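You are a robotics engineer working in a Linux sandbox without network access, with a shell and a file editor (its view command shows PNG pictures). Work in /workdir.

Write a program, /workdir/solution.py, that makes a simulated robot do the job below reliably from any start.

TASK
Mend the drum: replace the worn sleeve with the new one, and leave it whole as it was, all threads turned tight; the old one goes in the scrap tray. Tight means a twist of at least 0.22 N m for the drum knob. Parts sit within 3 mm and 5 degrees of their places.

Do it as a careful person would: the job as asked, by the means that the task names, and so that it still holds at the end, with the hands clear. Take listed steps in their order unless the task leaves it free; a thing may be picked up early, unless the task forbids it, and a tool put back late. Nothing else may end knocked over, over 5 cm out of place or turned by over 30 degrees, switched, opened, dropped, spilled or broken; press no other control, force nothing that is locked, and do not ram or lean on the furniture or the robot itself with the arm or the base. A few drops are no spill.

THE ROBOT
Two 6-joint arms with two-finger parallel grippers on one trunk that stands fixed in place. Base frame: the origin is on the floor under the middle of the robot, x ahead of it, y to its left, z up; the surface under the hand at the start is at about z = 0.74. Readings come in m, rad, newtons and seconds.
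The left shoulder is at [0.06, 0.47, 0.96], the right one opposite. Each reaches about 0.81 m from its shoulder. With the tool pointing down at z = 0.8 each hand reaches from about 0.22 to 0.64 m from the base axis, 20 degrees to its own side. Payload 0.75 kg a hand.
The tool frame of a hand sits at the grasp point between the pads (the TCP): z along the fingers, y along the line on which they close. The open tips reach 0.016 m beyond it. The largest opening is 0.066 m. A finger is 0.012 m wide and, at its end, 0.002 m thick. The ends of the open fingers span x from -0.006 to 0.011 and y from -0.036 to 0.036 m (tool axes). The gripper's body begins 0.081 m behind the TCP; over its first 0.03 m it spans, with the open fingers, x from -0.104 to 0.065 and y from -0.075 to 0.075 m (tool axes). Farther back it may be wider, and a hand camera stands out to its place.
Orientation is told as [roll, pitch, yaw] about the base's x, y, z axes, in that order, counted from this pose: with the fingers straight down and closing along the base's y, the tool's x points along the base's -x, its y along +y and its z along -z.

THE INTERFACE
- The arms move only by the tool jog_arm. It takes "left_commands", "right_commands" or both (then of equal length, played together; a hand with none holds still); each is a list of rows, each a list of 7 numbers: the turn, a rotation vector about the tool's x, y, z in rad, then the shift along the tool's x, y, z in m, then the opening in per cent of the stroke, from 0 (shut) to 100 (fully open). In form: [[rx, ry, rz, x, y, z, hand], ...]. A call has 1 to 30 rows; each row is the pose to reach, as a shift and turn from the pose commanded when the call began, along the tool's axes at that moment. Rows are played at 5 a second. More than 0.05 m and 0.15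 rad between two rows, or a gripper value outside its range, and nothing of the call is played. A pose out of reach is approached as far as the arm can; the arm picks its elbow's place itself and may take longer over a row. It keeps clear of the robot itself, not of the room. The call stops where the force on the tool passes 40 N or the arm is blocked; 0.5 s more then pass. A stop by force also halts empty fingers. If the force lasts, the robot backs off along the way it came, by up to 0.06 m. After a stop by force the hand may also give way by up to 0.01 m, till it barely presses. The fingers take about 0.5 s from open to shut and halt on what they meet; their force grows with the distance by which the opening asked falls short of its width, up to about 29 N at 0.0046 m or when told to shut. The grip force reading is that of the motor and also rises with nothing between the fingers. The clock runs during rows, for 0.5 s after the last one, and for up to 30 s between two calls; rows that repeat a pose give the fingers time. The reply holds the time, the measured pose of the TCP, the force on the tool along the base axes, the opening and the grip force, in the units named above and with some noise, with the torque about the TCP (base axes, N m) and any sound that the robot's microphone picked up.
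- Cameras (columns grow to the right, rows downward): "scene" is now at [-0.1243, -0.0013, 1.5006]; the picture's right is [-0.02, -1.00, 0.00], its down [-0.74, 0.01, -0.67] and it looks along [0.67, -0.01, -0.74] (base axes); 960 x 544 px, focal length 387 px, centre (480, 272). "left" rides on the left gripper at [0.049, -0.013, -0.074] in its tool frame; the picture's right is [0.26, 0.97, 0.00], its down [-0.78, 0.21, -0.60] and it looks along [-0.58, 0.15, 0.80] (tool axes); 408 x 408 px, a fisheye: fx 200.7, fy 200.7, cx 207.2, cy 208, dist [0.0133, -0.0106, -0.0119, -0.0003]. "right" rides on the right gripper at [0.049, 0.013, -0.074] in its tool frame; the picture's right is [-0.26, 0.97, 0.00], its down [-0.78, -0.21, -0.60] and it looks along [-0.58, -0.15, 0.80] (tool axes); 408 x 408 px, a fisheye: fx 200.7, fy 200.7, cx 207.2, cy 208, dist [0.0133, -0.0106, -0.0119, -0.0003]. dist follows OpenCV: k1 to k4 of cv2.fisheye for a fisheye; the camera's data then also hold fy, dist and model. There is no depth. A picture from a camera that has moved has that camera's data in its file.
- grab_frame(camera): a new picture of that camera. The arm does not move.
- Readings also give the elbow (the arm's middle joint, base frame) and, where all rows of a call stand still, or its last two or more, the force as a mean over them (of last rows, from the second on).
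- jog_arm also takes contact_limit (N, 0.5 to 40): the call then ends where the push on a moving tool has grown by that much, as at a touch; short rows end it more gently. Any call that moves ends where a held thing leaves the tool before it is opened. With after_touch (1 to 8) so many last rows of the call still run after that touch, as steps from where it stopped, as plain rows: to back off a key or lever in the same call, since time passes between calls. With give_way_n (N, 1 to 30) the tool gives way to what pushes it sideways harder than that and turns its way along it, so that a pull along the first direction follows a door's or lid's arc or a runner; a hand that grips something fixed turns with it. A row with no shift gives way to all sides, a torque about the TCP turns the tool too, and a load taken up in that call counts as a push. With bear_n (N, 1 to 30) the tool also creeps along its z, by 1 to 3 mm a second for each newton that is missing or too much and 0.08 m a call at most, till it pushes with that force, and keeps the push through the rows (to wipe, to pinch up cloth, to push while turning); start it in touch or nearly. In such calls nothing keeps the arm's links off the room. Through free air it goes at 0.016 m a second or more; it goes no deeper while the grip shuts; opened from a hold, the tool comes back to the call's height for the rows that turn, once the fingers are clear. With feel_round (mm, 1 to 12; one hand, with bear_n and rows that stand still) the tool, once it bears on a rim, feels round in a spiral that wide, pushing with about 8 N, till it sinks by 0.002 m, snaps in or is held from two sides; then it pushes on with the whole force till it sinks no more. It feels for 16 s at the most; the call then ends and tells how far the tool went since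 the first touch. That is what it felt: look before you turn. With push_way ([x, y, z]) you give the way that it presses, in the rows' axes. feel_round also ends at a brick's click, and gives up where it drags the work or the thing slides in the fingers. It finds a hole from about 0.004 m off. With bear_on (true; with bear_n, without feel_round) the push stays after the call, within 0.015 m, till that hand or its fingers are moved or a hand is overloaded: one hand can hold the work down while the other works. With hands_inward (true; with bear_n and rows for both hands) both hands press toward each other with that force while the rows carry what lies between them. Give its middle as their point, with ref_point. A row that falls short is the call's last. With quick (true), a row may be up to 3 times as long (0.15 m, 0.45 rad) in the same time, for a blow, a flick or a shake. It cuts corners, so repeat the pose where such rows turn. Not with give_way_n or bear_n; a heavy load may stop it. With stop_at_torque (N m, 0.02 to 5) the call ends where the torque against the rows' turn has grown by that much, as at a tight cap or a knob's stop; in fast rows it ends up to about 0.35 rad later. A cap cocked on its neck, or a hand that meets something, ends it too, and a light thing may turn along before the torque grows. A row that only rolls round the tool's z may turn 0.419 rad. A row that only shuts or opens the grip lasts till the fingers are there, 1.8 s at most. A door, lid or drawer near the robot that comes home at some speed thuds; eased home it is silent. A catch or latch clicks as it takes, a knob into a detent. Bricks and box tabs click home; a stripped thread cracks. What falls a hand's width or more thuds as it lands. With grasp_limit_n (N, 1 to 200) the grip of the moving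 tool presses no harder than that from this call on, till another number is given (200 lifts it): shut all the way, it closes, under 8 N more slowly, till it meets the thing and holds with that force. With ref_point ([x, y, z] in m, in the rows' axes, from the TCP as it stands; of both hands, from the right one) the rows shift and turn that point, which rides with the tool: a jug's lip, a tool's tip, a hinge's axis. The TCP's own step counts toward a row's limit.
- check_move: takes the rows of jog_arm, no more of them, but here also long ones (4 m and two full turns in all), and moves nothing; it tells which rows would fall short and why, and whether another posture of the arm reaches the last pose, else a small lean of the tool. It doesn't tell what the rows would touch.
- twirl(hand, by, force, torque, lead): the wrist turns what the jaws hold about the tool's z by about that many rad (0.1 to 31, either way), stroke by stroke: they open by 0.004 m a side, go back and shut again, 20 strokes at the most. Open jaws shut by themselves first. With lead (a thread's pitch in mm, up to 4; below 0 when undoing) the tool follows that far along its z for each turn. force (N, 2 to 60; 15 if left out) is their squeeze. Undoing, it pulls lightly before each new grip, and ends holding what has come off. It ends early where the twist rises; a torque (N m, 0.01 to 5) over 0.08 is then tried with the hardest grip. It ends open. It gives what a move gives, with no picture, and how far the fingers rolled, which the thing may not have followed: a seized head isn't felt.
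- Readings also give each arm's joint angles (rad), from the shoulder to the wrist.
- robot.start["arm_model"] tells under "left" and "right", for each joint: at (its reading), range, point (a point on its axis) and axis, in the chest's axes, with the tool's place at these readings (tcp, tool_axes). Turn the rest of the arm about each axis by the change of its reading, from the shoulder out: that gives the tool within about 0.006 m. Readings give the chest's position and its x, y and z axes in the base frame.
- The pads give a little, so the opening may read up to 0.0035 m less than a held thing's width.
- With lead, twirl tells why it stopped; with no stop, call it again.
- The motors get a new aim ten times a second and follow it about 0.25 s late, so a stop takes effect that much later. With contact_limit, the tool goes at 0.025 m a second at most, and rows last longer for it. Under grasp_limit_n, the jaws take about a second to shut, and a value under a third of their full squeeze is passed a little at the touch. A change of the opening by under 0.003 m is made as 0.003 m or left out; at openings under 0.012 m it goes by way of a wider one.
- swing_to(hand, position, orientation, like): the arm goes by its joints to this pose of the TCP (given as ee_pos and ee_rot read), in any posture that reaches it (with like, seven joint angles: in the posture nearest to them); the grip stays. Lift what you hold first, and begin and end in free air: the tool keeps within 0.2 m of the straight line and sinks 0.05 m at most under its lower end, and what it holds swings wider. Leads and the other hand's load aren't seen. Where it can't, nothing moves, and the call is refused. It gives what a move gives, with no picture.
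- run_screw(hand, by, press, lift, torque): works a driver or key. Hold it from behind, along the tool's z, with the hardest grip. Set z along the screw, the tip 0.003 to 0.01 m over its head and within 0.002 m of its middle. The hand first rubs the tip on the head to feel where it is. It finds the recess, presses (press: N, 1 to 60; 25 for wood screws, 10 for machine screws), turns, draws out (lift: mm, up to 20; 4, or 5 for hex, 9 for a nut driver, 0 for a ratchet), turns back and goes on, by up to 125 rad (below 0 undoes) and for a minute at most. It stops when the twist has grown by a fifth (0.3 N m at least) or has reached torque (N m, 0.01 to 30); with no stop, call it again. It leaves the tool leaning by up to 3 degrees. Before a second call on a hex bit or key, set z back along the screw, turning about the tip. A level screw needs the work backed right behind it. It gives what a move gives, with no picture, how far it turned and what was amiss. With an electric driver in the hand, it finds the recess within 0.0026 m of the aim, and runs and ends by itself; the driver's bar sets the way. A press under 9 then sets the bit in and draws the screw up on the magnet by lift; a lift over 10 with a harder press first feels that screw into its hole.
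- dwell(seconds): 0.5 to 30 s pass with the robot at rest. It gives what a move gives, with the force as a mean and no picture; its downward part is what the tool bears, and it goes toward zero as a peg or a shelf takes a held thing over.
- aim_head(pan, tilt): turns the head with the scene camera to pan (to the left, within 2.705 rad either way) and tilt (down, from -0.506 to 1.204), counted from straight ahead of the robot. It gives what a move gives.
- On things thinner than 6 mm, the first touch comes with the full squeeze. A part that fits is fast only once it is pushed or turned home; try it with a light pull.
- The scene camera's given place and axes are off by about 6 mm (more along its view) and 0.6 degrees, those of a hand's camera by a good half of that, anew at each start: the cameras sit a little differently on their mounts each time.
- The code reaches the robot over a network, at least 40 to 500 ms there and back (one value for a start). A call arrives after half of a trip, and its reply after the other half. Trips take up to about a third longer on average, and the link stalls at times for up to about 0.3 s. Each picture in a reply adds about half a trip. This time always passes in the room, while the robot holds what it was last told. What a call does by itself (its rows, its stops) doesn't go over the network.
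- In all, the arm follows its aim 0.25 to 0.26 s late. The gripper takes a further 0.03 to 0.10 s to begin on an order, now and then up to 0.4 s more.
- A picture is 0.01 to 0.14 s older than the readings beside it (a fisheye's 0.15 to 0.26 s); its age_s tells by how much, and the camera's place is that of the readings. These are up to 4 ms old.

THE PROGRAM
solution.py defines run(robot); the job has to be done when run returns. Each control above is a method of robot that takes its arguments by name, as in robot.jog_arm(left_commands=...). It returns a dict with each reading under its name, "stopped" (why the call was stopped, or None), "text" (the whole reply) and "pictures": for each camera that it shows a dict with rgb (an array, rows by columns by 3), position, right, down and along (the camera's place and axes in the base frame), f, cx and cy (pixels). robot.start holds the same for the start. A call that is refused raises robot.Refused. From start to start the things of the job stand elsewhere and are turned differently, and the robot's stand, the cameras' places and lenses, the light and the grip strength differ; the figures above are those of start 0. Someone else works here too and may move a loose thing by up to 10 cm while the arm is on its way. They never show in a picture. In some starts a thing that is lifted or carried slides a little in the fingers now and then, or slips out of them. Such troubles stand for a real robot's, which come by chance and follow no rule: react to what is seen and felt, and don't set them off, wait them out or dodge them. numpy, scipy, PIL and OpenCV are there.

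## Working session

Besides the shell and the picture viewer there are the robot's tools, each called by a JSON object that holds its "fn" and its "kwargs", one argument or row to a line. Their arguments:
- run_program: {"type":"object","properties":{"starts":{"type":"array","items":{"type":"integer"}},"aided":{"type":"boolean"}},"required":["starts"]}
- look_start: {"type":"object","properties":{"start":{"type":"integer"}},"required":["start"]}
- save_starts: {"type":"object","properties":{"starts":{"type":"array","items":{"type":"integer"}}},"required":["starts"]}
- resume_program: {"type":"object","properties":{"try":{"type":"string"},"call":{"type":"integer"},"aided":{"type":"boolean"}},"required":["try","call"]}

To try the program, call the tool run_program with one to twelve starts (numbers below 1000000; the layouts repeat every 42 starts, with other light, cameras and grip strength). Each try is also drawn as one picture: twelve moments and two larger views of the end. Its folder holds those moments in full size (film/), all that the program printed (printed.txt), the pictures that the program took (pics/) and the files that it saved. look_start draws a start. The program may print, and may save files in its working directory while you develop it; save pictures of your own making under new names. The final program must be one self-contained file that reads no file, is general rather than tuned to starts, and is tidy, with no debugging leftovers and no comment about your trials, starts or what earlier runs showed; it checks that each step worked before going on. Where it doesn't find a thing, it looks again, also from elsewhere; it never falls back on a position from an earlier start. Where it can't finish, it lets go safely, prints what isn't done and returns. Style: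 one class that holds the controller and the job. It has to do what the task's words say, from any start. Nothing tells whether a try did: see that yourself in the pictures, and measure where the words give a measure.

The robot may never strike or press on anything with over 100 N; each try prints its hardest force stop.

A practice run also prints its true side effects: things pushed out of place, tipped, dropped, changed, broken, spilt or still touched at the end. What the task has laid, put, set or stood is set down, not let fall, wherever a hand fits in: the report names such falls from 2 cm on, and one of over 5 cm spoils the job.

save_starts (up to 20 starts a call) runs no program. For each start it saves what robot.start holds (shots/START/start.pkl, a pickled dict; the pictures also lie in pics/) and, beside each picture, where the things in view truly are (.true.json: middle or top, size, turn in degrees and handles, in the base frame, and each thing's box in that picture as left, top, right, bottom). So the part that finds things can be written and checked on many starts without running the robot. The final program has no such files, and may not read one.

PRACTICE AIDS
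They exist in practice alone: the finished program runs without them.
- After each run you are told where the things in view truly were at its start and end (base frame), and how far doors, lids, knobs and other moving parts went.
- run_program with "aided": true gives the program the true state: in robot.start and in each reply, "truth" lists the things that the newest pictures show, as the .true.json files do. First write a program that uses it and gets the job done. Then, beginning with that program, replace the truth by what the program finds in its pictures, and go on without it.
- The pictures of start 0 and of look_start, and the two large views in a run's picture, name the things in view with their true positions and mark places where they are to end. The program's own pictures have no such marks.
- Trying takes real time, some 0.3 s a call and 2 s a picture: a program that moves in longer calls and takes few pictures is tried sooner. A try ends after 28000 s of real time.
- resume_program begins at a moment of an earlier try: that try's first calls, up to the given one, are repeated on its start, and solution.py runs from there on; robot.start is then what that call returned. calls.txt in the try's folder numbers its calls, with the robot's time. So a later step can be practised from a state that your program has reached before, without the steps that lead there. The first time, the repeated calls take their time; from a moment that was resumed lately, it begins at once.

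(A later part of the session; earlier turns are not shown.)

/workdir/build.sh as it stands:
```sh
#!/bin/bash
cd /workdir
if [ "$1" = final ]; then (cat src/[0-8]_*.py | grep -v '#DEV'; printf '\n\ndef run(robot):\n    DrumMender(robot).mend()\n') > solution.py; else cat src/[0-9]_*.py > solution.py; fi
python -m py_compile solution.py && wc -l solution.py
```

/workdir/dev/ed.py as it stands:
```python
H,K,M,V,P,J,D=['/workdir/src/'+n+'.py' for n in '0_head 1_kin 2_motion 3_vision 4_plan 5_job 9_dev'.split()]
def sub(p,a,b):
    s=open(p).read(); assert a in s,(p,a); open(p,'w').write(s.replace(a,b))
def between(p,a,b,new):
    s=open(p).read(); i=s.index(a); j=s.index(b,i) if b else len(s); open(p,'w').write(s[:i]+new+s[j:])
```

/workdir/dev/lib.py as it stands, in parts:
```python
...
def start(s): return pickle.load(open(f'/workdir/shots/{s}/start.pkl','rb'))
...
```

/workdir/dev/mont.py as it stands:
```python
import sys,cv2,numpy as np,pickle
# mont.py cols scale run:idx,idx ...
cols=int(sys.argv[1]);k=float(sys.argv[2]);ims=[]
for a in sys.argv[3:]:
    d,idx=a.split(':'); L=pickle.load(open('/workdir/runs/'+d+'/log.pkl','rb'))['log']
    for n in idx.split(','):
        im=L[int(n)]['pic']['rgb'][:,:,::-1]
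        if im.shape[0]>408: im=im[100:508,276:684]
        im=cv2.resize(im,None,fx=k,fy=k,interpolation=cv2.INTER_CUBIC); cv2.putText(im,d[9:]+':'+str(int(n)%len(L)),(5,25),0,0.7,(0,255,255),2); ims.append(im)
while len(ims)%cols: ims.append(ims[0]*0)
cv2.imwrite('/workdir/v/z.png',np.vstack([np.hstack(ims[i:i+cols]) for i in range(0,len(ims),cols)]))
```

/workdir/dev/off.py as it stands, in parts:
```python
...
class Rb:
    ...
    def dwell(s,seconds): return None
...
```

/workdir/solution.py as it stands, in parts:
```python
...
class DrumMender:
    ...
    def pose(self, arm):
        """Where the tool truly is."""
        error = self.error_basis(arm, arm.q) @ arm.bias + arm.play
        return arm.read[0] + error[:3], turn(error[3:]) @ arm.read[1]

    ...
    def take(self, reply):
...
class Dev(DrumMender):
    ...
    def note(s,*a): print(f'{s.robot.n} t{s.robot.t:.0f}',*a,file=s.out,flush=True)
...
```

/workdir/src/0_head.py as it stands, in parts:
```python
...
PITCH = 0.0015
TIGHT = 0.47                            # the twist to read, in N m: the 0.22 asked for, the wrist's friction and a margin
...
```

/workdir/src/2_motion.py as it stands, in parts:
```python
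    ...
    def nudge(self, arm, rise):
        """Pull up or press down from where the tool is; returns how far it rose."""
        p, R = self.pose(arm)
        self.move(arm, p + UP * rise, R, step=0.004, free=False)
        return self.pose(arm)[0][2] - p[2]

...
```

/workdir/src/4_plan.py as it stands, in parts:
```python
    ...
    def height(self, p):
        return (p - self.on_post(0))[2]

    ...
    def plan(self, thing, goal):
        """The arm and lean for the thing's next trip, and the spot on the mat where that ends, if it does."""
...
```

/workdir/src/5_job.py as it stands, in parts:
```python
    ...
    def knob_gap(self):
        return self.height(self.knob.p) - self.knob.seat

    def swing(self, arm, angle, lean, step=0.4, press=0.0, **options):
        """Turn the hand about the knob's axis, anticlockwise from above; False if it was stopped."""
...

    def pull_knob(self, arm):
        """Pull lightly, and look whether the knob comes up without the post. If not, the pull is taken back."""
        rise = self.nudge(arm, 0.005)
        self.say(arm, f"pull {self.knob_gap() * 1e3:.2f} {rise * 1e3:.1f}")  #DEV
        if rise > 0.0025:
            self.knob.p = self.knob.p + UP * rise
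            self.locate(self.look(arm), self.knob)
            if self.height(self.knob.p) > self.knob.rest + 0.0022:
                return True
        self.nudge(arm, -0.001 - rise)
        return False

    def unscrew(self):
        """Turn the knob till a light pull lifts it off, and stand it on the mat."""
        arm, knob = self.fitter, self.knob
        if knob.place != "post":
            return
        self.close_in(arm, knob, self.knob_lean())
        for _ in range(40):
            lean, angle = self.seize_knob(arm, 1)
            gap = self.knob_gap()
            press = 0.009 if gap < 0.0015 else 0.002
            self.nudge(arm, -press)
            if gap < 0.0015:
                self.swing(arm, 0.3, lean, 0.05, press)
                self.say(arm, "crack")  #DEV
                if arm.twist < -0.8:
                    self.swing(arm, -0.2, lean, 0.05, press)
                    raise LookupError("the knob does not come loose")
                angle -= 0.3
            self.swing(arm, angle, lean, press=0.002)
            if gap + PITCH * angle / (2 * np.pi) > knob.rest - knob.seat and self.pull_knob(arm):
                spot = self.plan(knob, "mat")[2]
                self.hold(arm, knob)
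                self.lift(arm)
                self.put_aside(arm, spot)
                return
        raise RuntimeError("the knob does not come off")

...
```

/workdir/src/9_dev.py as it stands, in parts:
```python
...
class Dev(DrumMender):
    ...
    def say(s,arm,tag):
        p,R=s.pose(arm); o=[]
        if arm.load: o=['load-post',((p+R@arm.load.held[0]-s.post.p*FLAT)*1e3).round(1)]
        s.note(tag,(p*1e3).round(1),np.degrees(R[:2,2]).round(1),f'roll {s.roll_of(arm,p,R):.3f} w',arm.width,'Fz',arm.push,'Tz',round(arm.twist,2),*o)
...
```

```bash
cd /workdir && cat > /tmp/e3.py <<'EOF'
exec(open('dev/ed.py').read())
sub(J,'''    def pull_knob(self, arm):''','''    def crack(self, arm):
        """Break the knob loose, bearing down so that the post isn't turned along; returns the angle turned."""
        for press in (0.009, 0.015, 0.021):
            self.nudge(arm, -press)
            self.swing(arm, 0.15, 0.0, 0.05)
            self.say(arm, "crack")  #DEV
            if arm.twist > -TIGHT:
                return 0.15
            self.swing(arm, -0.15, 0.0, 0.05)
        raise LookupError("the knob does not come loose")

    def pull_knob(self, arm):''')
between(J,'''            gap = self.knob_gap()
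            press = 0.009 if gap''','''                spot = self.plan(knob, "mat")[2]''','''            if self.knob_gap() < 0.001:
                angle -= self.crack(arm)
            else:
                self.nudge(arm, -0.002)
            self.swing(arm, angle, lean, press=0.003)
            if self.height(knob.p) + PITCH * angle / (2 * np.pi) > knob.rest and self.pull_knob(arm):
''')
EOF
python /tmp/e3.py; sed -n '/def crack/,/def run_down/p' src/5_job.py; grep -h "TRUTH\|knob \[" runs/01[789]_start39/notes.txt | tail -3 | cut -c1-200; ls dev; cat dev/exp_*.py | head -80
```

```text
    def crack(self, arm):
        """Break the knob loose, bearing down so that the post isn't turned along; returns the angle turned."""
        for press in (0.009, 0.015, 0.021):
            self.nudge(arm, -press)
            self.swing(arm, 0.15, 0.0, 0.05)
            self.say(arm, "crack")  #DEV
            if arm.twist > -TIGHT:
                return 0.15
            self.swing(arm, -0.15, 0.0, 0.05)
        raise LookupError("the knob does not come loose")

    def pull_knob(self, arm):
        """Pull lightly, and look whether the knob comes up without the post. If not, the pull is taken back."""
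        rise = self.nudge(arm, 0.005)
        self.say(arm, f"pull {self.knob_gap() * 1e3:.2f} {rise * 1e3:.1f}")  #DEV
        if rise > 0.0025:
            self.knob.p = self.knob.p + UP * rise
            self.locate(self.look(arm), self.knob)
            if self.height(self.knob.p) > self.knob.rest + 0.0022:
                return True
        self.nudge(arm, -0.001 - rise)
        return False

    def unscrew(self):
        """Turn the knob till a light pull lifts it off, and stand it on the mat."""
        arm, knob = self.fitter, self.knob
        if knob.place != "post":
            return
        self.close_in(arm, knob, self.knob_lean())
        for _ in range(40):
            lean, angle = self.seize_knob(arm, 1)
            if self.knob_gap() < 0.001:
                angle -= self.crack(arm)
            else:
                self.nudge(arm, -0.002)
            self.swing(arm, angle, lean, press=0.003)
            if self.height(knob.p) + PITCH * angle / (2 * np.pi) > knob.rest and self.pull_knob(arm):
                spot = self.plan(knob, "mat")[2]
                self.hold(arm, knob)
                self.lift(arm)
                self.put_aside(arm, spot)
                return
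        raise RuntimeError("the knob does not come off")

    def run_down(self, arm, angle, lean):
607 t733   pic109 m0.72 knob [461.8 -69.4 881.5] q0.86 true [0.457, -0.066, 0.881] -44.0 0
634 t762   pic110 m0.56 knob [462.1 -68.8 880.5] q0.84 true [0.457, -0.065, 0.88] 77.0 0
656 t786   pic111 m0.29 knob [463.3 -68.3 878.6] q0.99 true [0.458, -0.064, 0.88] -48.0 0
base.py
ed.py
exp0.py
exp_drop.py
exp_knob.py
exp_lay.py
exp_tight.py
fing.py
fit.py
lib.py
mont.py
off.py


def run(robot):
    print(list(robot.start.keys()))
    s=Dev(robot); rng=np.random.default_rng(int(robot.start['left_ee_pos'][0]*1e4))
    try:
        for t in (s.knob,s.flange,s.blue): t.place='mat'
        for a in s.arms:
            s.release(a); p=a.points[1]+[0.3,-0.25*np.sign(a.points[1][1]),0.12]; s.fly(a,p,s.attitude(a,p))
        s.get_ready()
        for th in (s.knob,s.blue,s.new,s.flange):
            arm,lean,spot=s.plan(th,'post'); s.pick(arm,th,lean)
            p,R=s.pose(arm); h=rng.choice([0.05,0.1,0.15]); s.move(arm,p+UP*h,R)
            p,R=s.pose(arm); d=R.T@unit((s.post.p-p)*FLAT)*0.02
            rows=[[0,0,0,*map(float,d*k),0.0 if k<0 else 100.0] for k in (-1,-2,-3,-3,-2,-1,0,1,2)]
            r=s.robot.jog_arm(**{arm.name+'_commands':rows}); s.take(r); s.heard(arm,r); arm.load=None; arm.opening=100.
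            arm.aim=arm.q-s.slack(arm,arm.q)[0]
            s.park(arm); s.survey(); t=s.robot.T[NAMES[th.name]]; print(th.name,h,th.p,t['centre'],t['yaw'],t['tilt'],len(s.log)-1)
            th.p,th.place=np.array(t['centre']),'mat'
            for z in (0.19,0.1):
                p=th.p*FLAT+UP*(MAT_Z+z); s.travel(arm,p,s.attitude(arm,p)); s.look(arm)
    except Exception: s.note(traceback.format_exc()); print(traceback.format_exc()[-500:])
    pickle.dump(dict(mat=(s.mat.p,s.mat.R),log=[dict(pic=p,p=v.p,R=v.R,T=T,mat_colour=v.mat_colour,arm=v.state) for p,v,T in s.log]),open('log.pkl','wb'))


def run(robot):
    s=Dev(robot); rng=np.random.default_rng(1)
    try:
        for t in (s.knob,s.flange,s.blue): t.place='mat'
        for a in s.arms:
            s.release(a); p=a.points[1]+[0.3,-0.25*np.sign(a.points[1][1]),0.12]; s.fly(a,p,s.attitude(a,p))
        s.get_ready(); arm=s.fitter; th=s.knob; roll=0
        for k in range(14):
            t=s.robot.T[NAMES[th.name]]; p=s.tr(t['centre']); R=s.attitude(arm,p,roll)
            s.travel(arm,p+UP*0.06,R); s.look(arm); s.settle(arm,s.grasp_point(th,p,R),R,0.002); s.grip(arm,0); w=arm.width
            d=np.array([0.38,0.42,0.9+0.04*rng.random()]); R=s.attitude(arm,d,rng.uniform(-2,2),rng.uniform(0,0.15+0.08*k)); s.travel(arm,d,R)
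            rows=[[0,0,0,0,0.02*j*(k%2),0,0.0 if j<0 else 100.0] for j in (-1,-2,-3,-3,-2,-1,0,1,2)]
            r=s.robot.jog_arm(**{arm.name+'_commands':rows}); s.take(r); arm.opening=100.; arm.aim=arm.q-s.slack(arm,arm.q)[0]
            s.move(arm,d+UP*0.04,s.attitude(arm,d),step=0.02); s.look(arm); s.robot.grab_frame(camera='scene')
            t=s.robot.T[NAMES[th.name]]; print(k,w,'lean %.2f'%lean_of(R),t['centre'],t['yaw'],t['tilt'],len(s.log)-1); roll=rng.uniform(-1,1)
    except Exception: s.note(traceback.format_exc()); print(traceback.format_exc()[-500:])
    pickle.dump(dict(mat=(s.mat.p,s.mat.R),log=[dict(pic=p,p=v.p,R=v.R,T=T,mat_colour=v.mat_colour,arm=v.state) for p,v,T in s.log]),open('log.pkl','wb'))


def run(robot):
    s=Dev(robot); rng=np.random.default_rng(int(robot.start['left_ee_pos'][0]*1e4))
    try:
        for t in (s.knob,s.flange,s.blue): t.place='mat'
        for a in s.arms:
            s.release(a); p=a.points[1]+[0.3,-0.25*np.sign(a.points[1][1]),0.12]; s.fly(a,p,s.attitude(a,p))
        s.get_ready(); arm=s.fitter
        print([ (t['name'],t['size']) for t in s.robot.T.values() if 'knob' in t['name']])
        for th in (s.knob,s.blue,s.new):
            l0,l1=(-0.3,0.65) if th is s.knob else (-0.6,0.6)
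            s.pick(arm,th,l0)
            p,R=s.pose(arm); s.move(arm,p+UP*0.15,R); p,R=s.pose(arm)
            spot=th.p*FLAT+UP*(MAT_Z+0.036)
            for roll in rng.permutation([-2.2,-1.6,-1.1,1.1,1.6,2.2]):
                R=s.attitude(arm,spot,roll,l1); tcp=spot-R@th.held[0]
                if s.overreach(arm,tcp+UP*0.1,R)<0 and s.room_for(tcp+HAND@R.T,[]).min()>0.005: break
            else: print('no roll')
            s.move(arm,p,s.attitude(arm,spot,roll,0),step=0.02); s.move(arm,tcp+UP*0.1,R,step=0.02); s.move(arm,tcp,R)
            s.release(arm); s.move(arm,tcp+UP*0.1,R); s.look(arm)
            s.park(arm); s.survey(); t=s.robot.T[NAMES[th.name]]; print(th.name,roll,th.p,t,len(s.log)-1)
            th.p,th.place=np.array(t['centre']),'mat'
            for z,roll in ((0.21,0),(0.16,1.8),(0.12,-1.8),(0.08,0)):
                p=th.p*FLAT+UP*(MAT_Z+z); s.travel(arm,p,s.attitude(arm,p,roll)); s.look(arm)
    except Exception: s.note(traceback.format_exc()); print(traceback.format_exc()[-500:])
    pickle.dump(dict(mat=(s.mat.p,s.mat.R),log=[dict(pic=p,p=v.p,R=v.R,T=T,mat_colour=v.mat_colour,arm=v.state) for p,v,T in s.log]),open('log.pkl','wb'))

class Exp(Dev):
    def snap(s,camera):
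        v=super().snap(camera); s.log[-1]=(None,v,None); return v
    def tq(s,arm,tag):
        T=np.array(s.robot.last[arm.name+'_torque']); R=arm.read[1]
        s.note('TQ',tag,f'Tz {T[2]:.2f} tool {-T@R[:,2]:.2f} roll {s.roll_of(arm,*s.pose(arm)):.3f} w {arm.width}',s.robot.last[arm.name+'_wrist_force'])
    def swing(s,arm,angle,lean,*a,**o):
        r=super().swing(arm,angle,lean,*a,**o)
        if o.get('stop_at_torque'): s.tq(arm,'run')
        return r
```

```bash
cd /workdir && sed -i 's/if self.knob_gap() < 0.001:/if self.knob_gap() < 0.0015:/' src/5_job.py && cat > dev/exp_drop2.py <<'EOF'

_play=Dev.play
def play(s,arm,rows,aims,**o):
    if not hasattr(s,'rng'): s.rng=np.random.default_rng(int(s.robot.start['left_ee_pos'][0]*1e4)+SEED); s.drops=0
    if arm.load and len(rows)>4 and s.drops<4 and s.rng.random()<0.25 and not o:
        k=s.rng.integers(3,len(rows)+1); s.drops+=1
        rr=[[*map(float,r),100. if i>=k-3 else 0.] for i,r in enumerate(rows[:k])]
        s.take(s.robot.jog_arm(**{arm.name+'_commands':rr})); arm.aim=aims[k-1]
        th,arm.load=arm.load,None; th.p,th.place=s.pose(arm)[0],'lost'; arm.opening=100.
        s.note('DROP',th.name,th.p); s.robot.dwell(seconds=1.0)
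        raise LookupError('dropped for a test')
    return _play(s,arm,rows,aims,**o)
Dev.play=play; SEED=0
EOF
./build.sh; cat dev/exp_drop2.py >> solution.py; python -m py_compile solution.py
```

```text
1345 solution.py
```

{"fn": "run_program", "kwargs": {
  "starts": [45,47,48,49,51,55,56,57],
  "aided": true
}}

```text
start 45: the program ran to its end; ended at 798 s after 601 calls; force stops 0; side effects: none; picture: runs/024_start45/film.png
truly, at the start (base frame, m): drum setting post middle [0.394, -0.072, 0.816], turned -137.0 degrees; wide steel flange middle [0.394, -0.072, 0.779], turned -137.0 degrees; new sleeve middle [0.409, 0.084, 0.769], turned 117.0 degrees; blue fine sleeve middle [0.394, -0.072, 0.839], turned -137.0 degrees; thick alloy flange middle [0.394, -0.072, 0.864], turned -137.0 degrees; drum knob middle [0.394, -0.072, 0.88], turned -137.0 degrees; worn sleeve middle [0.394, -0.072, 0.801], turned -137.0 degrees; scrap tray top [0.468, -0.267, 0.754], turned -90.0 degrees; sanding drum parts board middle [0.408, -0.017, 0.745], turned -90.0 degrees; scrap tray middle [0.468, -0.267, 0.764], turned -90.0 degrees
truly, at the end (base frame, m): drum setting post middle [0.397, -0.072, 0.816], turned -140.0 degrees; wide steel flange middle [0.396, -0.073, 0.779], turned -141.0 degrees; rubber drum core middle [0.396, -0.072, 0.82], turned -143.0 degrees; new sleeve middle [0.397, -0.072, 0.801], turned 84.0 degrees; blue fine sleeve middle [0.396, -0.072, 0.839], turned -143.0 degrees; thick alloy flange middle [0.397, -0.073, 0.863], turned -131.0 degrees; drum knob middle [0.397, -0.072, 0.88], turned -34.0 degrees; worn sleeve middle [0.47, -0.266, 0.773], turned -164.0 degrees; scrap tray top [0.468, -0.267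, 0.754], turned -90.0 degrees; scrap tray middle [0.468, -0.267, 0.764], turned -90.0 degrees
TROUBLE 132 LookupError('dropped for a test')
TROUBLE 210 LookupError('dropped for a test')
TROUBLE 234 LookupError('dropped for a test')
TROUBLE 286 LookupError('dropped for a test')
The drum is mended, and the worn sleeve is in the scrap tray.

start 47: the program ran to its end; ended at 1005 s after 600 calls; force stops 0; side effects: none; picture: runs/024_start47/film.png
truly, at the start (base frame, m): drum setting post middle [0.424, 0.152, 0.816], turned -76.0 degrees; wide steel flange middle [0.424, 0.152, 0.779], turned -76.0 degrees; new sleeve middle [0.424, 0.356, 0.769], turned -7.0 degrees; blue fine sleeve middle [0.424, 0.152, 0.839], turned -76.0 degrees; thick alloy flange middle [0.424, 0.152, 0.864], turned -76.0 degrees; drum knob middle [0.424, 0.152, 0.88], turned -76.0 degrees; worn sleeve middle [0.424, 0.152, 0.801], turned -76.0 degrees; scrap tray top [0.423, -0.027, 0.754], turned -86.0 degrees; scrap tray middle [0.423, -0.027, 0.764], turned -86.0 degrees; sanding drum parts board middle [0.345, 0.219, 0.745], turned -86.0 degrees; sanding drum leaflet middle [0.663, 0.056, 0.873], turned -87.0 degrees
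truly, at the end (base frame, m): drum setting post middle [0.428, 0.149, 0.816], turned -76.0 degrees; wide steel flange middle [0.428, 0.149, 0.779], turned -76.0 degrees; new sleeve middle [0.428, 0.149, 0.801], turned -26.0 degrees; blue fine sleeve middle [0.427, 0.149, 0.839], turned -76.0 degrees; thick alloy flange middle [0.428, 0.149, 0.863], turned 168.0 degrees; drum knob middle [0.428, 0.149, 0.88], turned -5.0 degrees; worn sleeve middle [0.423, -0.025, 0.773], turned -88.0 degrees; scrap tray top [0.423, -0.027, 0.754], turned -86.0 degrees; sanding drum parts board middle [0.347, 0.218, 0.745], turned -86.0 degrees; blue work t-shirt middle [0.662, 0.479, 0.784], its own corners (two of the hem, then the upper outer ends) [[0.568, 0.471, 0.743], [0.672, 0.497, 0.742], [0.581, 0.351, 0.752], [0.593, 0.539, 0.741]], the middle of its top edge [0.772, 0.447, 0.745], 12% lying open
TROUBLE 155 LookupError('dropped for a test')
TROUBLE 185 LookupError('dropped for a test')
TROUBLE 303 LookupError('dropped for a test')
TROUBLE 360 LookupError('dropped for a test')
The drum is mended, and the worn sleeve is in the scrap tray.

start 48: the program ran to its end; ended at 878 s after 661 calls; force stops 2, the hardest at 56 N; side effects: none; picture: runs/024_start48/film.png
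truly, at the start (base frame, m): drum setting post middle [0.361, 0.127, 0.816], turned -130.0 degrees; wide steel flange middle [0.361, 0.127, 0.779], turned -130.0 degrees; new sleeve middle [0.292, 0.348, 0.769], turned -94.0 degrees; blue fine sleeve middle [0.361, 0.127, 0.839], turned -130.0 degrees; thick alloy flange middle [0.361, 0.127, 0.864], turned -130.0 degrees; drum knob middle [0.361, 0.127, 0.88], turned -130.0 degrees; worn sleeve middle [0.361, 0.127, 0.801], turned -130.0 degrees; scrap tray top [0.436, -0.074, 0.754], turned -89.0 degrees; scrap tray middle [0.436, -0.074, 0.764], turned -89.0 degrees; sanding drum parts board middle [0.371, 0.174, 0.745], turned -89.0 degrees; sanding drum leaflet middle [0.712, -0.048, 0.873], turned -79.0 degrees
truly, at the end (base frame, m): drum setting post middle [0.364, 0.124, 0.816], turned -130.0 degrees; wide steel flange middle [0.364, 0.123, 0.779], turned -129.0 degrees; new sleeve middle [0.364, 0.123, 0.801], turned -117.0 degrees; blue fine sleeve middle [0.365, 0.123, 0.839], turned -127.0 degrees; thick alloy flange middle [0.364, 0.124, 0.863], turned -125.0 degrees; drum knob middle [0.364, 0.124, 0.88], turned -82.0 degrees; worn sleeve middle [0.434, -0.074, 0.773], turned -169.0 degrees; scrap tray top [0.437, -0.074, 0.754], turned -89.0 degrees; sanding drum parts board middle [0.372, 0.173, 0.745], turned -89.0 degrees
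TROUBLE 120 LookupError('dropped for a test')
TROUBLE 145 LookupError('dropped for a test')
TROUBLE 186 LookupError('dropped for a test')
TROUBLE 235 LookupError('dropped for a test')
The drum is mended, and the worn sleeve is in the scrap tray.

start 49: the program ran to its end; ended at 233 s after 149 calls; force stops 0; side effects: none; picture: runs/024_start49/film.png
truly, at the start (base frame, m): drum setting post middle [0.317, 0.21, 0.816], turned -38.0 degrees; wide steel flange middle [0.317, 0.21, 0.779], turned -38.0 degrees; new sleeve middle [0.383, 0.416, 0.769], turned -94.0 degrees; blue fine sleeve middle [0.317, 0.21, 0.839], turned -38.0 degrees; thick alloy flange middle [0.317, 0.21, 0.864], turned -38.0 degrees; drum knob middle [0.317, 0.21, 0.88], turned -38.0 degrees; worn sleeve middle [0.317, 0.21, 0.801], turned -38.0 degrees; scrap tray top [0.374, -0.064, 0.754], turned -90.0 degrees; scrap tray middle [0.374, -0.064, 0.764], turned -90.0 degrees; sanding drum parts board middle [0.313, 0.185, 0.745], turned -90.0 degrees; sanding drum leaflet middle [0.663, 0.072, 0.873], turned -96.0 degrees
truly, at the end (base frame, m): drum setting post middle [0.317, 0.209, 0.816], turned -38.0 degrees; wide steel flange middle [0.318, 0.209, 0.779], turned -38.0 degrees; new sleeve middle [0.381, 0.42, 0.769], turned -90.0 degrees; blue fine sleeve middle [0.318, 0.209, 0.839], turned -38.0 degrees; thick alloy flange middle [0.318, 0.209, 0.864], turned -38.0 degrees; drum knob middle [0.56, 0.461, 0.757], turned -69.0 degrees; worn sleeve middle [0.318, 0.209, 0.801], turned -38.0 degrees; scrap tray top [0.374, -0.064, 0.754], turned -90.0 degrees; blue work t-shirt middle [0.662, 0.48, 0.784], its own corners (two of the hem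, then the upper outer ends) [[0.568, 0.473, 0.742], [0.672, 0.498, 0.742], [0.581, 0.351, 0.752], [0.593, 0.539, 0.741]], the middle of its top edge [0.772, 0.448, 0.745], 12% lying open; sanding drum parts board middle [0.313, 0.185, 0.745], turned -90.0 degrees
TROUBLE 115 LookupError('dropped for a test')
Stopped, as the knob is nowhere to be seen. Not done: undo the knob; put the knob aside; take the flange off; take the blue sleeve off; put the worn sleeve in the tray; fit the new sleeve; put the blue sleeve back; put the flange back; screw the knob tight.
TROUBLE 147 RuntimeError('the knob is nowhere to be seen')

start 51: the program ran to its end; ended at 820 s after 586 calls; force stops 0; side effects: none; picture: runs/024_start51/film.png
truly, at the start (base frame, m): drum setting post middle [0.336, 0.125, 0.816], turned -47.0 degrees; wide steel flange middle [0.336, 0.125, 0.779], turned -47.0 degrees; new sleeve middle [0.36, 0.293, 0.769], turned 34.0 degrees; blue fine sleeve middle [0.336, 0.125, 0.839], turned -47.0 degrees; thick alloy flange middle [0.336, 0.125, 0.864], turned -47.0 degrees; drum knob middle [0.336, 0.125, 0.88], turned -47.0 degrees; worn sleeve middle [0.336, 0.125, 0.801], turned -47.0 degrees; scrap tray top [0.432, -0.191, 0.754], turned -92.0 degrees; scrap tray middle [0.432, -0.191, 0.764], turned -92.0 degrees; sanding drum parts board middle [0.382, 0.061, 0.745], turned -92.0 degrees; blue work t-shirt middle [0.712, 0.33, 0.784], its own corners (two of the hem, then the upper outer ends) [[0.618, 0.322, 0.743], [0.722, 0.348, 0.742], [0.631, 0.201, 0.752], [0.643, 0.389, 0.741]], the middle of its top edge [0.822, 0.298, 0.745], 12% lying open; sanding drum leaflet middle [0.741, -0.099, 0.873], turned -93.0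 degrees
truly, at the end (base frame, m): drum setting post middle [0.337, 0.124, 0.816], turned -48.0 degrees; wide steel flange middle [0.337, 0.124, 0.779], turned -48.0 degrees; new sleeve middle [0.337, 0.124, 0.801], turned 29.0 degrees; blue fine sleeve middle [0.337, 0.124, 0.839], turned -48.0 degrees; thick alloy flange middle [0.337, 0.125, 0.863], turned -48.0 degrees; drum knob middle [0.337, 0.124, 0.88], turned 18.0 degrees; worn sleeve middle [0.432, -0.191, 0.773], turned -110.0 degrees; scrap tray top [0.432, -0.191, 0.754], turned -92.0 degrees; scrap tray middle [0.432, -0.191, 0.764], turned -92.0 degrees
TROUBLE 109 LookupError('dropped for a test')
TROUBLE 135 LookupError('dropped for a test')
TROUBLE 300 LookupError('dropped for a test')
TROUBLE 329 LookupError('dropped for a test')
The drum is mended, and the worn sleeve is in the scrap tray.

start 55: the program ran to its end; ended at 455 s after 320 calls; force stops 4, the hardest at 43 N; side effects: drum coarse is still touched; drum worn was dropped, not set down; picture: runs/024_start55/film.png
truly, at the start (base frame, m): drum setting post middle [0.32, 0.268, 0.816], turned -147.0 degrees; wide steel flange middle [0.32, 0.268, 0.779], turned -147.0 degrees; new sleeve middle [0.381, 0.489, 0.769], turned -94.0 degrees; blue fine sleeve middle [0.32, 0.268, 0.839], turned -147.0 degrees; thick alloy flange middle [0.32, 0.268, 0.864], turned -147.0 degrees; drum knob middle [0.32, 0.268, 0.88], turned -147.0 degrees; worn sleeve middle [0.32, 0.268, 0.801], turned -147.0 degrees; scrap tray top [0.43, -0.038, 0.754], turned -88.0 degrees; sanding drum parts board middle [0.359, 0.209, 0.745], turned -88.0 degrees
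truly, at the end (base frame, m): drum setting post middle [0.321, 0.268, 0.816], turned -147.0 degrees; wide steel flange middle [0.321, 0.268, 0.779], turned -147.0 degrees; rubber drum core middle [0.321, 0.268, 0.82], turned -147.0 degrees; new sleeve middle [0.327, 0.47, 1.071], turned -102.0 degrees; blue fine sleeve middle [0.453, 0.294, 0.769], turned -133.0 degrees; thick alloy flange middle [0.43, 0.393, 0.755], turned -117.0 degrees; drum knob middle [0.349, 0.41, 0.761], turned 108.0 degrees; worn sleeve middle [0.425, -0.044, 0.773], turned -178.0 degrees; scrap tray top [0.43, -0.038, 0.754], turned -88.0 degrees; sanding drum parts board middle [0.36, 0.209, 0.745], turned -88.0 degrees; blue work t-shirt middle [0.662, 0.48, 0.784], its own corners (two of the hem, then the upper outer ends) [[0.568, 0.472, 0.743], [0.672, 0.498, 0.742], [0.581, 0.351, 0.752], [0.593, 0.539, 0.741]], the middle of its top edge [0.772, 0.448, 0.745], 12% lying open
TROUBLE 113 LookupError('dropped for a test')
TROUBLE 218 LookupError('dropped for a test')
TROUBLE 233 LookupError('the worn sleeve has to be taken another way')
TROUBLE 256 LookupError('dropped for a test')
TROUBLE 284 LookupError('dropped for a test')
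Stopped, as the left arm is blocked. Not done: fit the new sleeve; put the blue sleeve back; put the flange back; screw the knob tight.
TROUBLE 310 RuntimeError('the left arm is blocked')
The hands may not be free and clear, as something is in the way of the new sleeve.

start 56: the program ran to its end; ended at 786 s after 607 calls; force stops 0; side effects: none; picture: runs/024_start56/film.png
truly, at the start (base frame, m): drum setting post middle [0.384, 0.21, 0.816], turned -112.0 degrees; wide steel flange middle [0.384, 0.21, 0.779], turned -112.0 degrees; new sleeve middle [0.347, 0.481, 0.769], turned -41.0 degrees; blue fine sleeve middle [0.384, 0.21, 0.839], turned -112.0 degrees; thick alloy flange middle [0.384, 0.21, 0.864], turned -112.0 degrees; drum knob middle [0.384, 0.21, 0.88], turned -112.0 degrees; worn sleeve middle [0.384, 0.21, 0.801], turned -112.0 degrees; scrap tray top [0.421, -0.039, 0.754], turned -94.0 degrees; scrap tray middle [0.421, -0.039, 0.764], turned -94.0 degrees; sanding drum parts board middle [0.379, 0.215, 0.745], turned -94.0 degrees; sanding drum leaflet middle [0.746, 0.072, 0.873], turned -87.0 degrees
truly, at the end (base frame, m): drum setting post middle [0.389, 0.208, 0.816], turned -113.0 degrees; wide steel flange middle [0.389, 0.208, 0.779], turned -113.0 degrees; new sleeve middle [0.389, 0.208, 0.801], turned -84.0 degrees; blue fine sleeve middle [0.389, 0.207, 0.839], turned -115.0 degrees; thick alloy flange middle [0.389, 0.207, 0.863], turned -113.0 degrees; drum knob middle [0.389, 0.208, 0.88], turned -7.0 degrees; worn sleeve middle [0.421, -0.04, 0.773], turned -154.0 degrees; scrap tray top [0.421, -0.039, 0.754], turned -94.0 degrees; sanding drum parts board middle [0.38, 0.214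, 0.745], turned -94.0 degrees
TROUBLE 164 LookupError('dropped for a test')
TROUBLE 193 LookupError('dropped for a test')
TROUBLE 242 LookupError('dropped for a test')
TROUBLE 262 LookupError('dropped for a test')
TROUBLE 299 LookupError('the worn sleeve has to be taken another way')
The drum is mended, and the worn sleeve is in the scrap tray.

start 57: the program ran to its end; ended at 277 s after 188 calls; force stops 1, the hardest at 40 N; side effects: none; picture: runs/024_start57/film.png
truly, at the start (base frame, m): drum setting post middle [0.413, 0.06, 0.816], turned -70.0 degrees; wide steel flange middle [0.413, 0.06, 0.779], turned -70.0 degrees; new sleeve middle [0.576, 0.078, 0.769], turned -40.0 degrees; blue fine sleeve middle [0.413, 0.06, 0.839], turned -70.0 degrees; thick alloy flange middle [0.413, 0.06, 0.864], turned -70.0 degrees; drum knob middle [0.413, 0.06, 0.88], turned -70.0 degrees; worn sleeve middle [0.413, 0.06, 0.801], turned -70.0 degrees; scrap tray top [0.532, -0.176, 0.754], turned -90.0 degrees; sanding drum parts board middle [0.471, 0.073, 0.745], turned -90.0 degrees; scrap tray middle [0.532, -0.176, 0.764], turned -90.0 degrees
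truly, at the end (base frame, m): drum setting post middle [0.414, 0.058, 0.816], turned -70.0 degrees; wide steel flange middle [0.414, 0.058, 0.779], turned -70.0 degrees; new sleeve middle [0.576, 0.078, 0.769], turned -40.0 degrees; blue fine sleeve middle [0.414, 0.058, 0.839], turned -70.0 degrees; thick alloy flange middle [0.414, 0.058, 0.864], turned -70.0 degrees; drum knob middle [0.506, 0.376, 0.761], turned -68.0 degrees; worn sleeve middle [0.414, 0.058, 0.801], turned -70.0 degrees; scrap tray top [0.532, -0.176, 0.754], turned -90.0 degrees
TROUBLE 124 LookupError('dropped for a test')
TROUBLE 149 LookupError('the place for the knob is out of reach')
TROUBLE 156 LookupError('dropped for a test')
TROUBLE 175 LookupError('the mat is out of sight')
TROUBLE 182 LookupError('the knob has to be taken another way')
Stopped, as there is no way within reach for the knob. Not done: put the knob aside; take the flange off; take the blue sleeve off; put the worn sleeve in the tray; fit the new sleeve; put the blue sleeve back; put the flange back; screw the knob tight.
TROUBLE 185 RuntimeError('there is no way within reach for the knob')
```

```bash
cd /workdir; cat > /tmp/nt.sh <<'EOF'
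#!/bin/bash
# nt.sh run from to
awk -v a=$2 -v b=$3 '$1>=a && $1<=b' /workdir/runs/$1/notes.txt | sed -e 's/stopped in row//; s/(the readings are from after the stop); the commanded pose is now the measured one//' | cut -c1-${4:-175}
EOF
chmod +x /tmp/nt.sh; echo 49; /tmp/nt.sh 024_start49 113 150; echo 57; /tmp/nt.sh 024_start57 122 190; grep TRUTH runs/024_start49/notes.txt runs/024_start57/notes.txt | grep -o "knob [^;]*;"
```

```text
49
113 t156   pic19 m0.32 knob [304.3 227.5 905. ] q0.82 true [0.318, 0.209, 0.906] -16.0 0 held [ 0.1  0.3 11.7] [0.5 0.4]
114 t161 DROP knob [0.346 0.295 0.941]
115 t162 TROUBLE LookupError('dropped for a test') ['attempt', 'unscrew', 'put_aside', 'set_down', 'hover', 'travel', 'fly', 'follow', 'send', 'play']
116 t162 TRUTH post [0.317, 0.209, 0.816] -38.0 0; scrap tray [0.374, -0.064, 0.764] -90.0 0; knob [0.56, 0.461, 0.757] -69.0 159; flange [0.318, 0.209, 0.864] -38.0 0; blue s
119 t168   pic20 m0.35 post [294.1 216.  765.8] q0.69 true [0.317, 0.209, 0.816] -38.0 0
119 t168   pic20 m0.35 knob [293.9 215.7 893.7] q0.27 true [0.56, 0.461, 0.757] -69.0 159
119 t168 ONPOST knob -0.0011096570988994303 0.0003812307003161551 0.26851851851851855
125 t179   pic22 m0.35 knob [147.6 516.  768.5] q0.26 true [0.56, 0.461, 0.757] -69.0 159
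125 t179 FIND [0.186 0.534 0.766] 0.5181738138198853 1.5707963267948966
128 t186   pic23 m0.33 knob [299.5 252.2 774. ] q0.68 true [0.56, 0.461, 0.757] -69.0 159
128 t186 FIND [0.346 0.295 0.941] 0.41945192217826843 0.75
131 t191   pic24 m0.24 knob [352.5 226.1 779.4] q0.43 true [0.56, 0.461, 0.757] -69.0 159
131 t191 FIND [0.44  0.202 0.75 ] 0.40696561336517334 1.5707963267948966
134 t197   pic25 m0.27 knob [282.3 243.2 775.1] q0.57 true [0.56, 0.461, 0.757] -69.0 159
134 t197 FIND [0.24  0.203 0.75 ] 0.4053007960319519 0.75
137 t204   pic26 m0.90 knob [559.2 478.2 746. ] q0.64 true [0.56, 0.461, 0.757] -69.0 159
137 t204 FIND [0.441 0.482 0.75 ] 0.42055816650390626 3.141592653589793
140 t210   pic27 m0.33 knob [165.7 478.9 769.8] q0.26 true [0.56, 0.461, 0.757] -69.0 159
140 t210 FIND [0.241 0.483 0.75 ] 0.6200663447380066 1.5707963267948966
144 t221   pic28 m0.20 knob [580.2   7.9 757.2] q0.38 true [0.56, 0.461, 0.757] -69.0 159
144 t221 FIND [ 0.439 -0.078  0.75 ] 0.49884958267211915 1.5707963267948966
147 t226   pic29 m0.27 knob [298.7 -29.6 764. ] q0.81 true [0.56, 0.461, 0.757] -69.0 159
147 t226 FIND [ 0.239 -0.077  0.75 ] 0.375645250082016 0.75
147 t226 TROUBLE RuntimeError('the knob is nowhere to be seen') ['mend', 'attempt', 'find']
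148 t226 TRUTH post [0.317, 0.209, 0.816] -38.0 0; scrap tray [0.374, -0.064, 0.764] -90.0 0; knob [0.56, 0.461, 0.757] -69.0 159; flange [0.318, 0.209, 0.864] -38.0 0; blue s
57
122 t166   pic18 m0.45 knob [425.5  52.4 906.1] q0.86 true [0.414, 0.057, 0.906] -21.0 0 held [ 0.3  0.2 10.4] [0.4 0.1]
123 t170 DROP knob [0.413 0.119 0.942]
124 t171 TROUBLE LookupError('dropped for a test') ['attempt', 'unscrew', 'put_aside', 'set_down', 'hover', 'travel', 'fly', 'follow', 'send', 'play']
125 t171 TRUTH post [0.414, 0.058, 0.816] -70.0 0; scrap tray [0.532, -0.176, 0.764] -90.0 0; knob [0.363, 0.377, 0.761] 78.0 180; flange [0.414, 0.058, 0.864] -70.0 0; blue s
128 t177   pic19 m0.38 post [425.3  51.5 759.6] q0.78 true [0.414, 0.058, 0.816] -70.0 0
128 t177   pic19 m0.38 knob [422.6  49.  891.4] q0.22 true [0.363, 0.377, 0.761] 78.0 180
128 t177 ONPOST knob 0.002791688425578309 0.0036159336383303872 0.2222222222222222
134 t188   pic21 m0.51 knob [370.1 371.7 758.3] q0.60 true [0.363, 0.377, 0.761] 78.0 180
134 t188 FIND [0.372 0.373 0.756] 0.8387855291366577 3.141592653589793
136 t191 PLAN knob mat left -0.3 [0.519 0.151 0.771]
139 t195   pic23 m0.80 knob [369.7 371.7 758.4] q0.60 true [0.363, 0.377, 0.761] 78.0 180
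142 t199   pic24 m0.88 knob [369.8 372.3 755.1] q0.59 true [0.363, 0.377, 0.761] 78.0 180
146 t206 gripped knob [372.5 370.6 768.1] [-16.5   3.2] roll 0.111 w 0.0408 Fz 6.6 Tz 0.02
149 t208   pic25 m0.83 knob [368.7 371.9 770.8] q0.52 true [0.361, 0.376, 0.778] 78.0 180 held [-1.2  0.3 14.5] [-16.9  -0.2]
149 t208 TROUBLE LookupError('the place for the knob is out of reach') ['attempt', 'bring', 'set_down', 'hover']
150 t208 TRUTH post [0.414, 0.058, 0.816] -70.0 0; scrap tray [0.532, -0.176, 0.764] -90.0 0; knob [0.361, 0.376, 0.778] 78.0 180; flange [0.414, 0.058, 0.864] -70.0 0; blue s
153 t211   pic26 m0.79 knob [367.9 372.  787.3] q0.51 true [0.361, 0.376, 0.795] 78.0 179 held [-1.4  0.3 14.7] [-16.5  -0.7]
155 t218 DROP knob [0.429 0.347 0.837]
156 t220 TROUBLE LookupError('dropped for a test') ['attempt', 'free_hands', 'put_aside', 'set_down', 'hover', 'travel', 'fly', 'follow', 'send', 'play']
157 t220 TRUTH post [0.414, 0.058, 0.816] -70.0 0; scrap tray [0.532, -0.176, 0.764] -90.0 0; knob [0.509, 0.37, 0.761] -53.0 0; flange [0.414, 0.058, 0.864] -70.0 0; blue sle
165 t232   pic28 m0.52 knob [737.3 370.4 754.7] q0.69 true [0.509, 0.37, 0.761] -53.0 0
165 t232 FIND [0.745 0.416 0.747] 0.35873744487762455 0.75
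169 t242   pic29 m0.96 knob [513.6 373.  761.7] q0.90 true [0.506, 0.376, 0.761] -68.0 0
169 t242 FIND [0.429 0.347 0.837] 0.8183574080467224 0.0
171 t245 PLAN knob mat left 0.0 [0.398 0.189 0.762]
175 t255 TROUBLE LookupError('the mat is out of sight') ['attempt', 'bring', 'pick', 'close_in', 'look', 'fit_mat', 'learn_mat_colour']
176 t255 TRUTH post [0.414, 0.058, 0.816] -70.0 0; scrap tray [0.532, -0.176, 0.764] -90.0 0; knob [0.506, 0.376, 0.761] -68.0 0; flange [0.414, 0.058, 0.864] -70.0 0; blue sl
178 t256 PLAN knob mat left 0.0 [0.398 0.189 0.762]
182 t266   pic33 m0.48 knob [605.8 285.  764.3] q0.30 true [0.506, 0.376, 0.761] -68.0 0
182 t266 TROUBLE LookupError('the knob has to be taken another way') ['attempt', 'bring', 'pick', 'close_in']
183 t266 TRUTH post [0.414, 0.058, 0.816] -70.0 0; scrap tray [0.532, -0.176, 0.764] -90.0 0; knob [0.506, 0.376, 0.761] -68.0 0; flange [0.414, 0.058, 0.864] -70.0 0; blue sl
185 t269 TROUBLE RuntimeError('there is no way within reach for the knob') ['mend', 'attempt', 'bring', 'plan', 'ways']
186 t269 TRUTH post [0.414, 0.058, 0.816] -70.0 0; scrap tray [0.532, -0.176, 0.764] -90.0 0; knob [0.506, 0.376, 0.761] -68.0 0; flange [0.414, 0.058, 0.864] -70.0 0; blue sl
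knob [0.56, 0.461, 0.757] -69.0 159;
knob [0.56, 0.461, 0.757] -69.0 159;
knob [0.363, 0.377, 0.761] 78.0 180;
knob [0.361, 0.376, 0.778] 78.0 180;
knob [0.509, 0.37, 0.761] -53.0 0;
knob [0.506, 0.376, 0.761] -68.0 0;
knob [0.506, 0.376, 0.761] -68.0 0;
knob [0.506, 0.376, 0.761] -68.0 0;
```

```bash
cd /workdir && echo 55; /tmp/nt.sh 024_start55 282 330; echo 48; grep -B3 -A2 "force on" runs/024_start48/notes.txt | cut -c1-170
```

```text
55
282 t395   pic64 m0.43 new sleeve [380.9 494.  787.8] q0.89 true [0.38, 0.49, 0.788] -94.0 0 held [ 2.1  0.3 12.4] [0.2 0.4]
283 t398 DROP new sleeve [0.35  0.358 0.94 ]
284 t400 TROUBLE LookupError('dropped for a test') ['attempt', 'bring', 'put_on', 'hover', 'travel', 'fly', 'follow', 'send', 'play']
285 t400 TRUTH post [0.321, 0.268, 0.816] -147.0 0; scrap tray [0.43, -0.038, 0.764] -88.0 0; knob [0.349, 0.41, 0.761] 108.0 0; flange [0.43, 0.393, 0.755] -117.0 0; blue sle
291 t408   pic66 m0.69 new sleeve [401.7 434.3 773.8] q0.67 true [0.399, 0.43, 0.775] -63.0 90
291 t408 FIND [0.406 0.439 0.769] 0.9436500668525696 1.5707963267948966
293 t410 PLAN new sleeve post left -0.45 [0.422 0.176 0.781]
296 t415   pic68 m0.54 new sleeve [399.5 434.2 775.4] q0.65 true [0.399, 0.43, 0.775] -63.0 90
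299 t418   pic69 m0.55 new sleeve [399.  433.8 775.8] q0.60 true [0.399, 0.43, 0.775] -63.0 90
303 t423 gripped new sleeve [402.1 435.1 781.2] [-22.3 -11.2] roll 0.566 w 0.0486 Fz 2.9 Tz -0.1
306 t426   pic70 m0.57 new sleeve [398.5 433.5 794.4] q0.53 true [0.398, 0.43, 0.794] -64.0 90 held [0.3 0.4 6.6] [-51.1   0.5]
308 t437 HEARD [' 22 (left hand): the force on the tool passed its limit at 43 N '] [10.2, -17.6, -1.5]
309 t438 HEARD [' 2 (left hand): the force on the tool passed its limit at 40 N '] [-2.5, 3.6, 2.7]
310 t440 HEARD [' 2 (left hand): the force on the tool passed its limit at 40 N '] [6.0, -11.8, 0.1]
310 t440 TROUBLE RuntimeError('the left arm is blocked') ['mend', 'attempt', 'bring', 'set_down', 'hover', 'travel', 'fly']
311 t440 TRUTH post [0.321, 0.268, 0.816] -147.0 0; scrap tray [0.43, -0.038, 0.764] -88.0 0; knob [0.349, 0.41, 0.761] 108.0 0; flange [0.43, 0.393, 0.755] -117.0 0; blue sle
314 t442   pic71 m0.31 new sleeve [428.3 170.7 857.9] q0.68 true [0.426, 0.166, 0.856] -179.0 145 held [-2.1  0.3  8.9] [-54.2  -0.2]
317 t445   pic72 m0.04 new sleeve [422.7 173.6 808.8] q0.66 true [0.421, 0.169, 0.808] 179.0 137 held [-2.1  0.3  8.9] [-54.4  -0. ]
318 t447 HEARD [' 6 (left hand): the force on the tool passed its limit at 40 N '] [11.0, -20.1, -1.7]
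318 t447 down [424.1 164.4 808.7] [23.9 46.6] roll -1.349 w 0.0486 Fz -1.7 Tz -0.21 load-post [104.3 -99.1 803.2]
48
158 t241 FIND [0.428 0.279 0.876] 0.6158463358879089 3.141592653589793
162 t249   pic29 m0.26 knob [537.3 241.  777.6] q0.41 true [0.436, 0.297, 0.761] 74.0 0
162 t249 FIND [0.519 0.193 0.75 ] 0.6826432347297668 1.5707963267948966
163 t253 HEARD ['stopped in row 10 (left hand): the force on the tool passed its limit at 40 N (the readings are from after the stop); the commanded pose is now the measu
167 t262   pic30 m0.51 knob [441.4 311.9 762.2] q0.63 true [0.436, 0.297, 0.761] 74.0 0
167 t262 FIND [0.319 0.186 0.75 ] 0.6582895517349243 0.0
```

```bash
cd /workdir && python dev/mont.py 4 0.9 024_start57:29,31,32,33 024_start49:21,26 024_start48:28,30; /tmp/nt.sh 024_start48 143 175 150; grep -n "56 N\|force" runs/024_start48/calls.txt | head
```

```text
144 t214 DROP knob [0.428 0.279 0.876]
145 t216 TROUBLE LookupError('dropped for a test') ['attempt', 'bring', 'set_down', 'hover', 'travel', 'fly', 'follow', 'send', 'play']
146 t216 TRUTH post [0.361, 0.126, 0.816] -130.0 0; scrap tray [0.437, -0.074, 0.764] -89.0 0; knob [0.436, 0.297, 0.761] 74.0 0; flange [0.361, 0.126
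154 t229   pic27 m0.30 knob [431.1 232.8 772.6] q0.26 true [0.436, 0.297, 0.761] 74.0 0
154 t229 FIND [0.443 0.313 0.761] 0.7223944067955017 1.5707963267948966
158 t241   pic28 m0.41 knob [500.4 222.5 759.5] q0.22 true [0.436, 0.297, 0.761] 74.0 0
158 t241 FIND [0.428 0.279 0.876] 0.6158463358879089 3.141592653589793
162 t249   pic29 m0.26 knob [537.3 241.  777.6] q0.41 true [0.436, 0.297, 0.761] 74.0 0
162 t249 FIND [0.519 0.193 0.75 ] 0.6826432347297668 1.5707963267948966
163 t253 HEARD [' 10 (left hand): the force on the tool passed its limit at 40 N '] [-10.7, 3.5, 4.1]
167 t262   pic30 m0.51 knob [441.4 311.9 762.2] q0.63 true [0.436, 0.297, 0.761] 74.0 0
167 t262 FIND [0.319 0.186 0.75 ] 0.6582895517349243 0.0
169 t265 PLAN knob mat left 0.0 [0.313 0.268 0.761]
172 t270   pic32 m0.55 knob [442.5 312.4 761. ] q0.99 true [0.436, 0.297, 0.761] 74.0 0
175 t274   pic33 m0.51 knob [442.3 312.5 760.8] q0.95 true [0.436, 0.297, 0.761] 74.0 0
```

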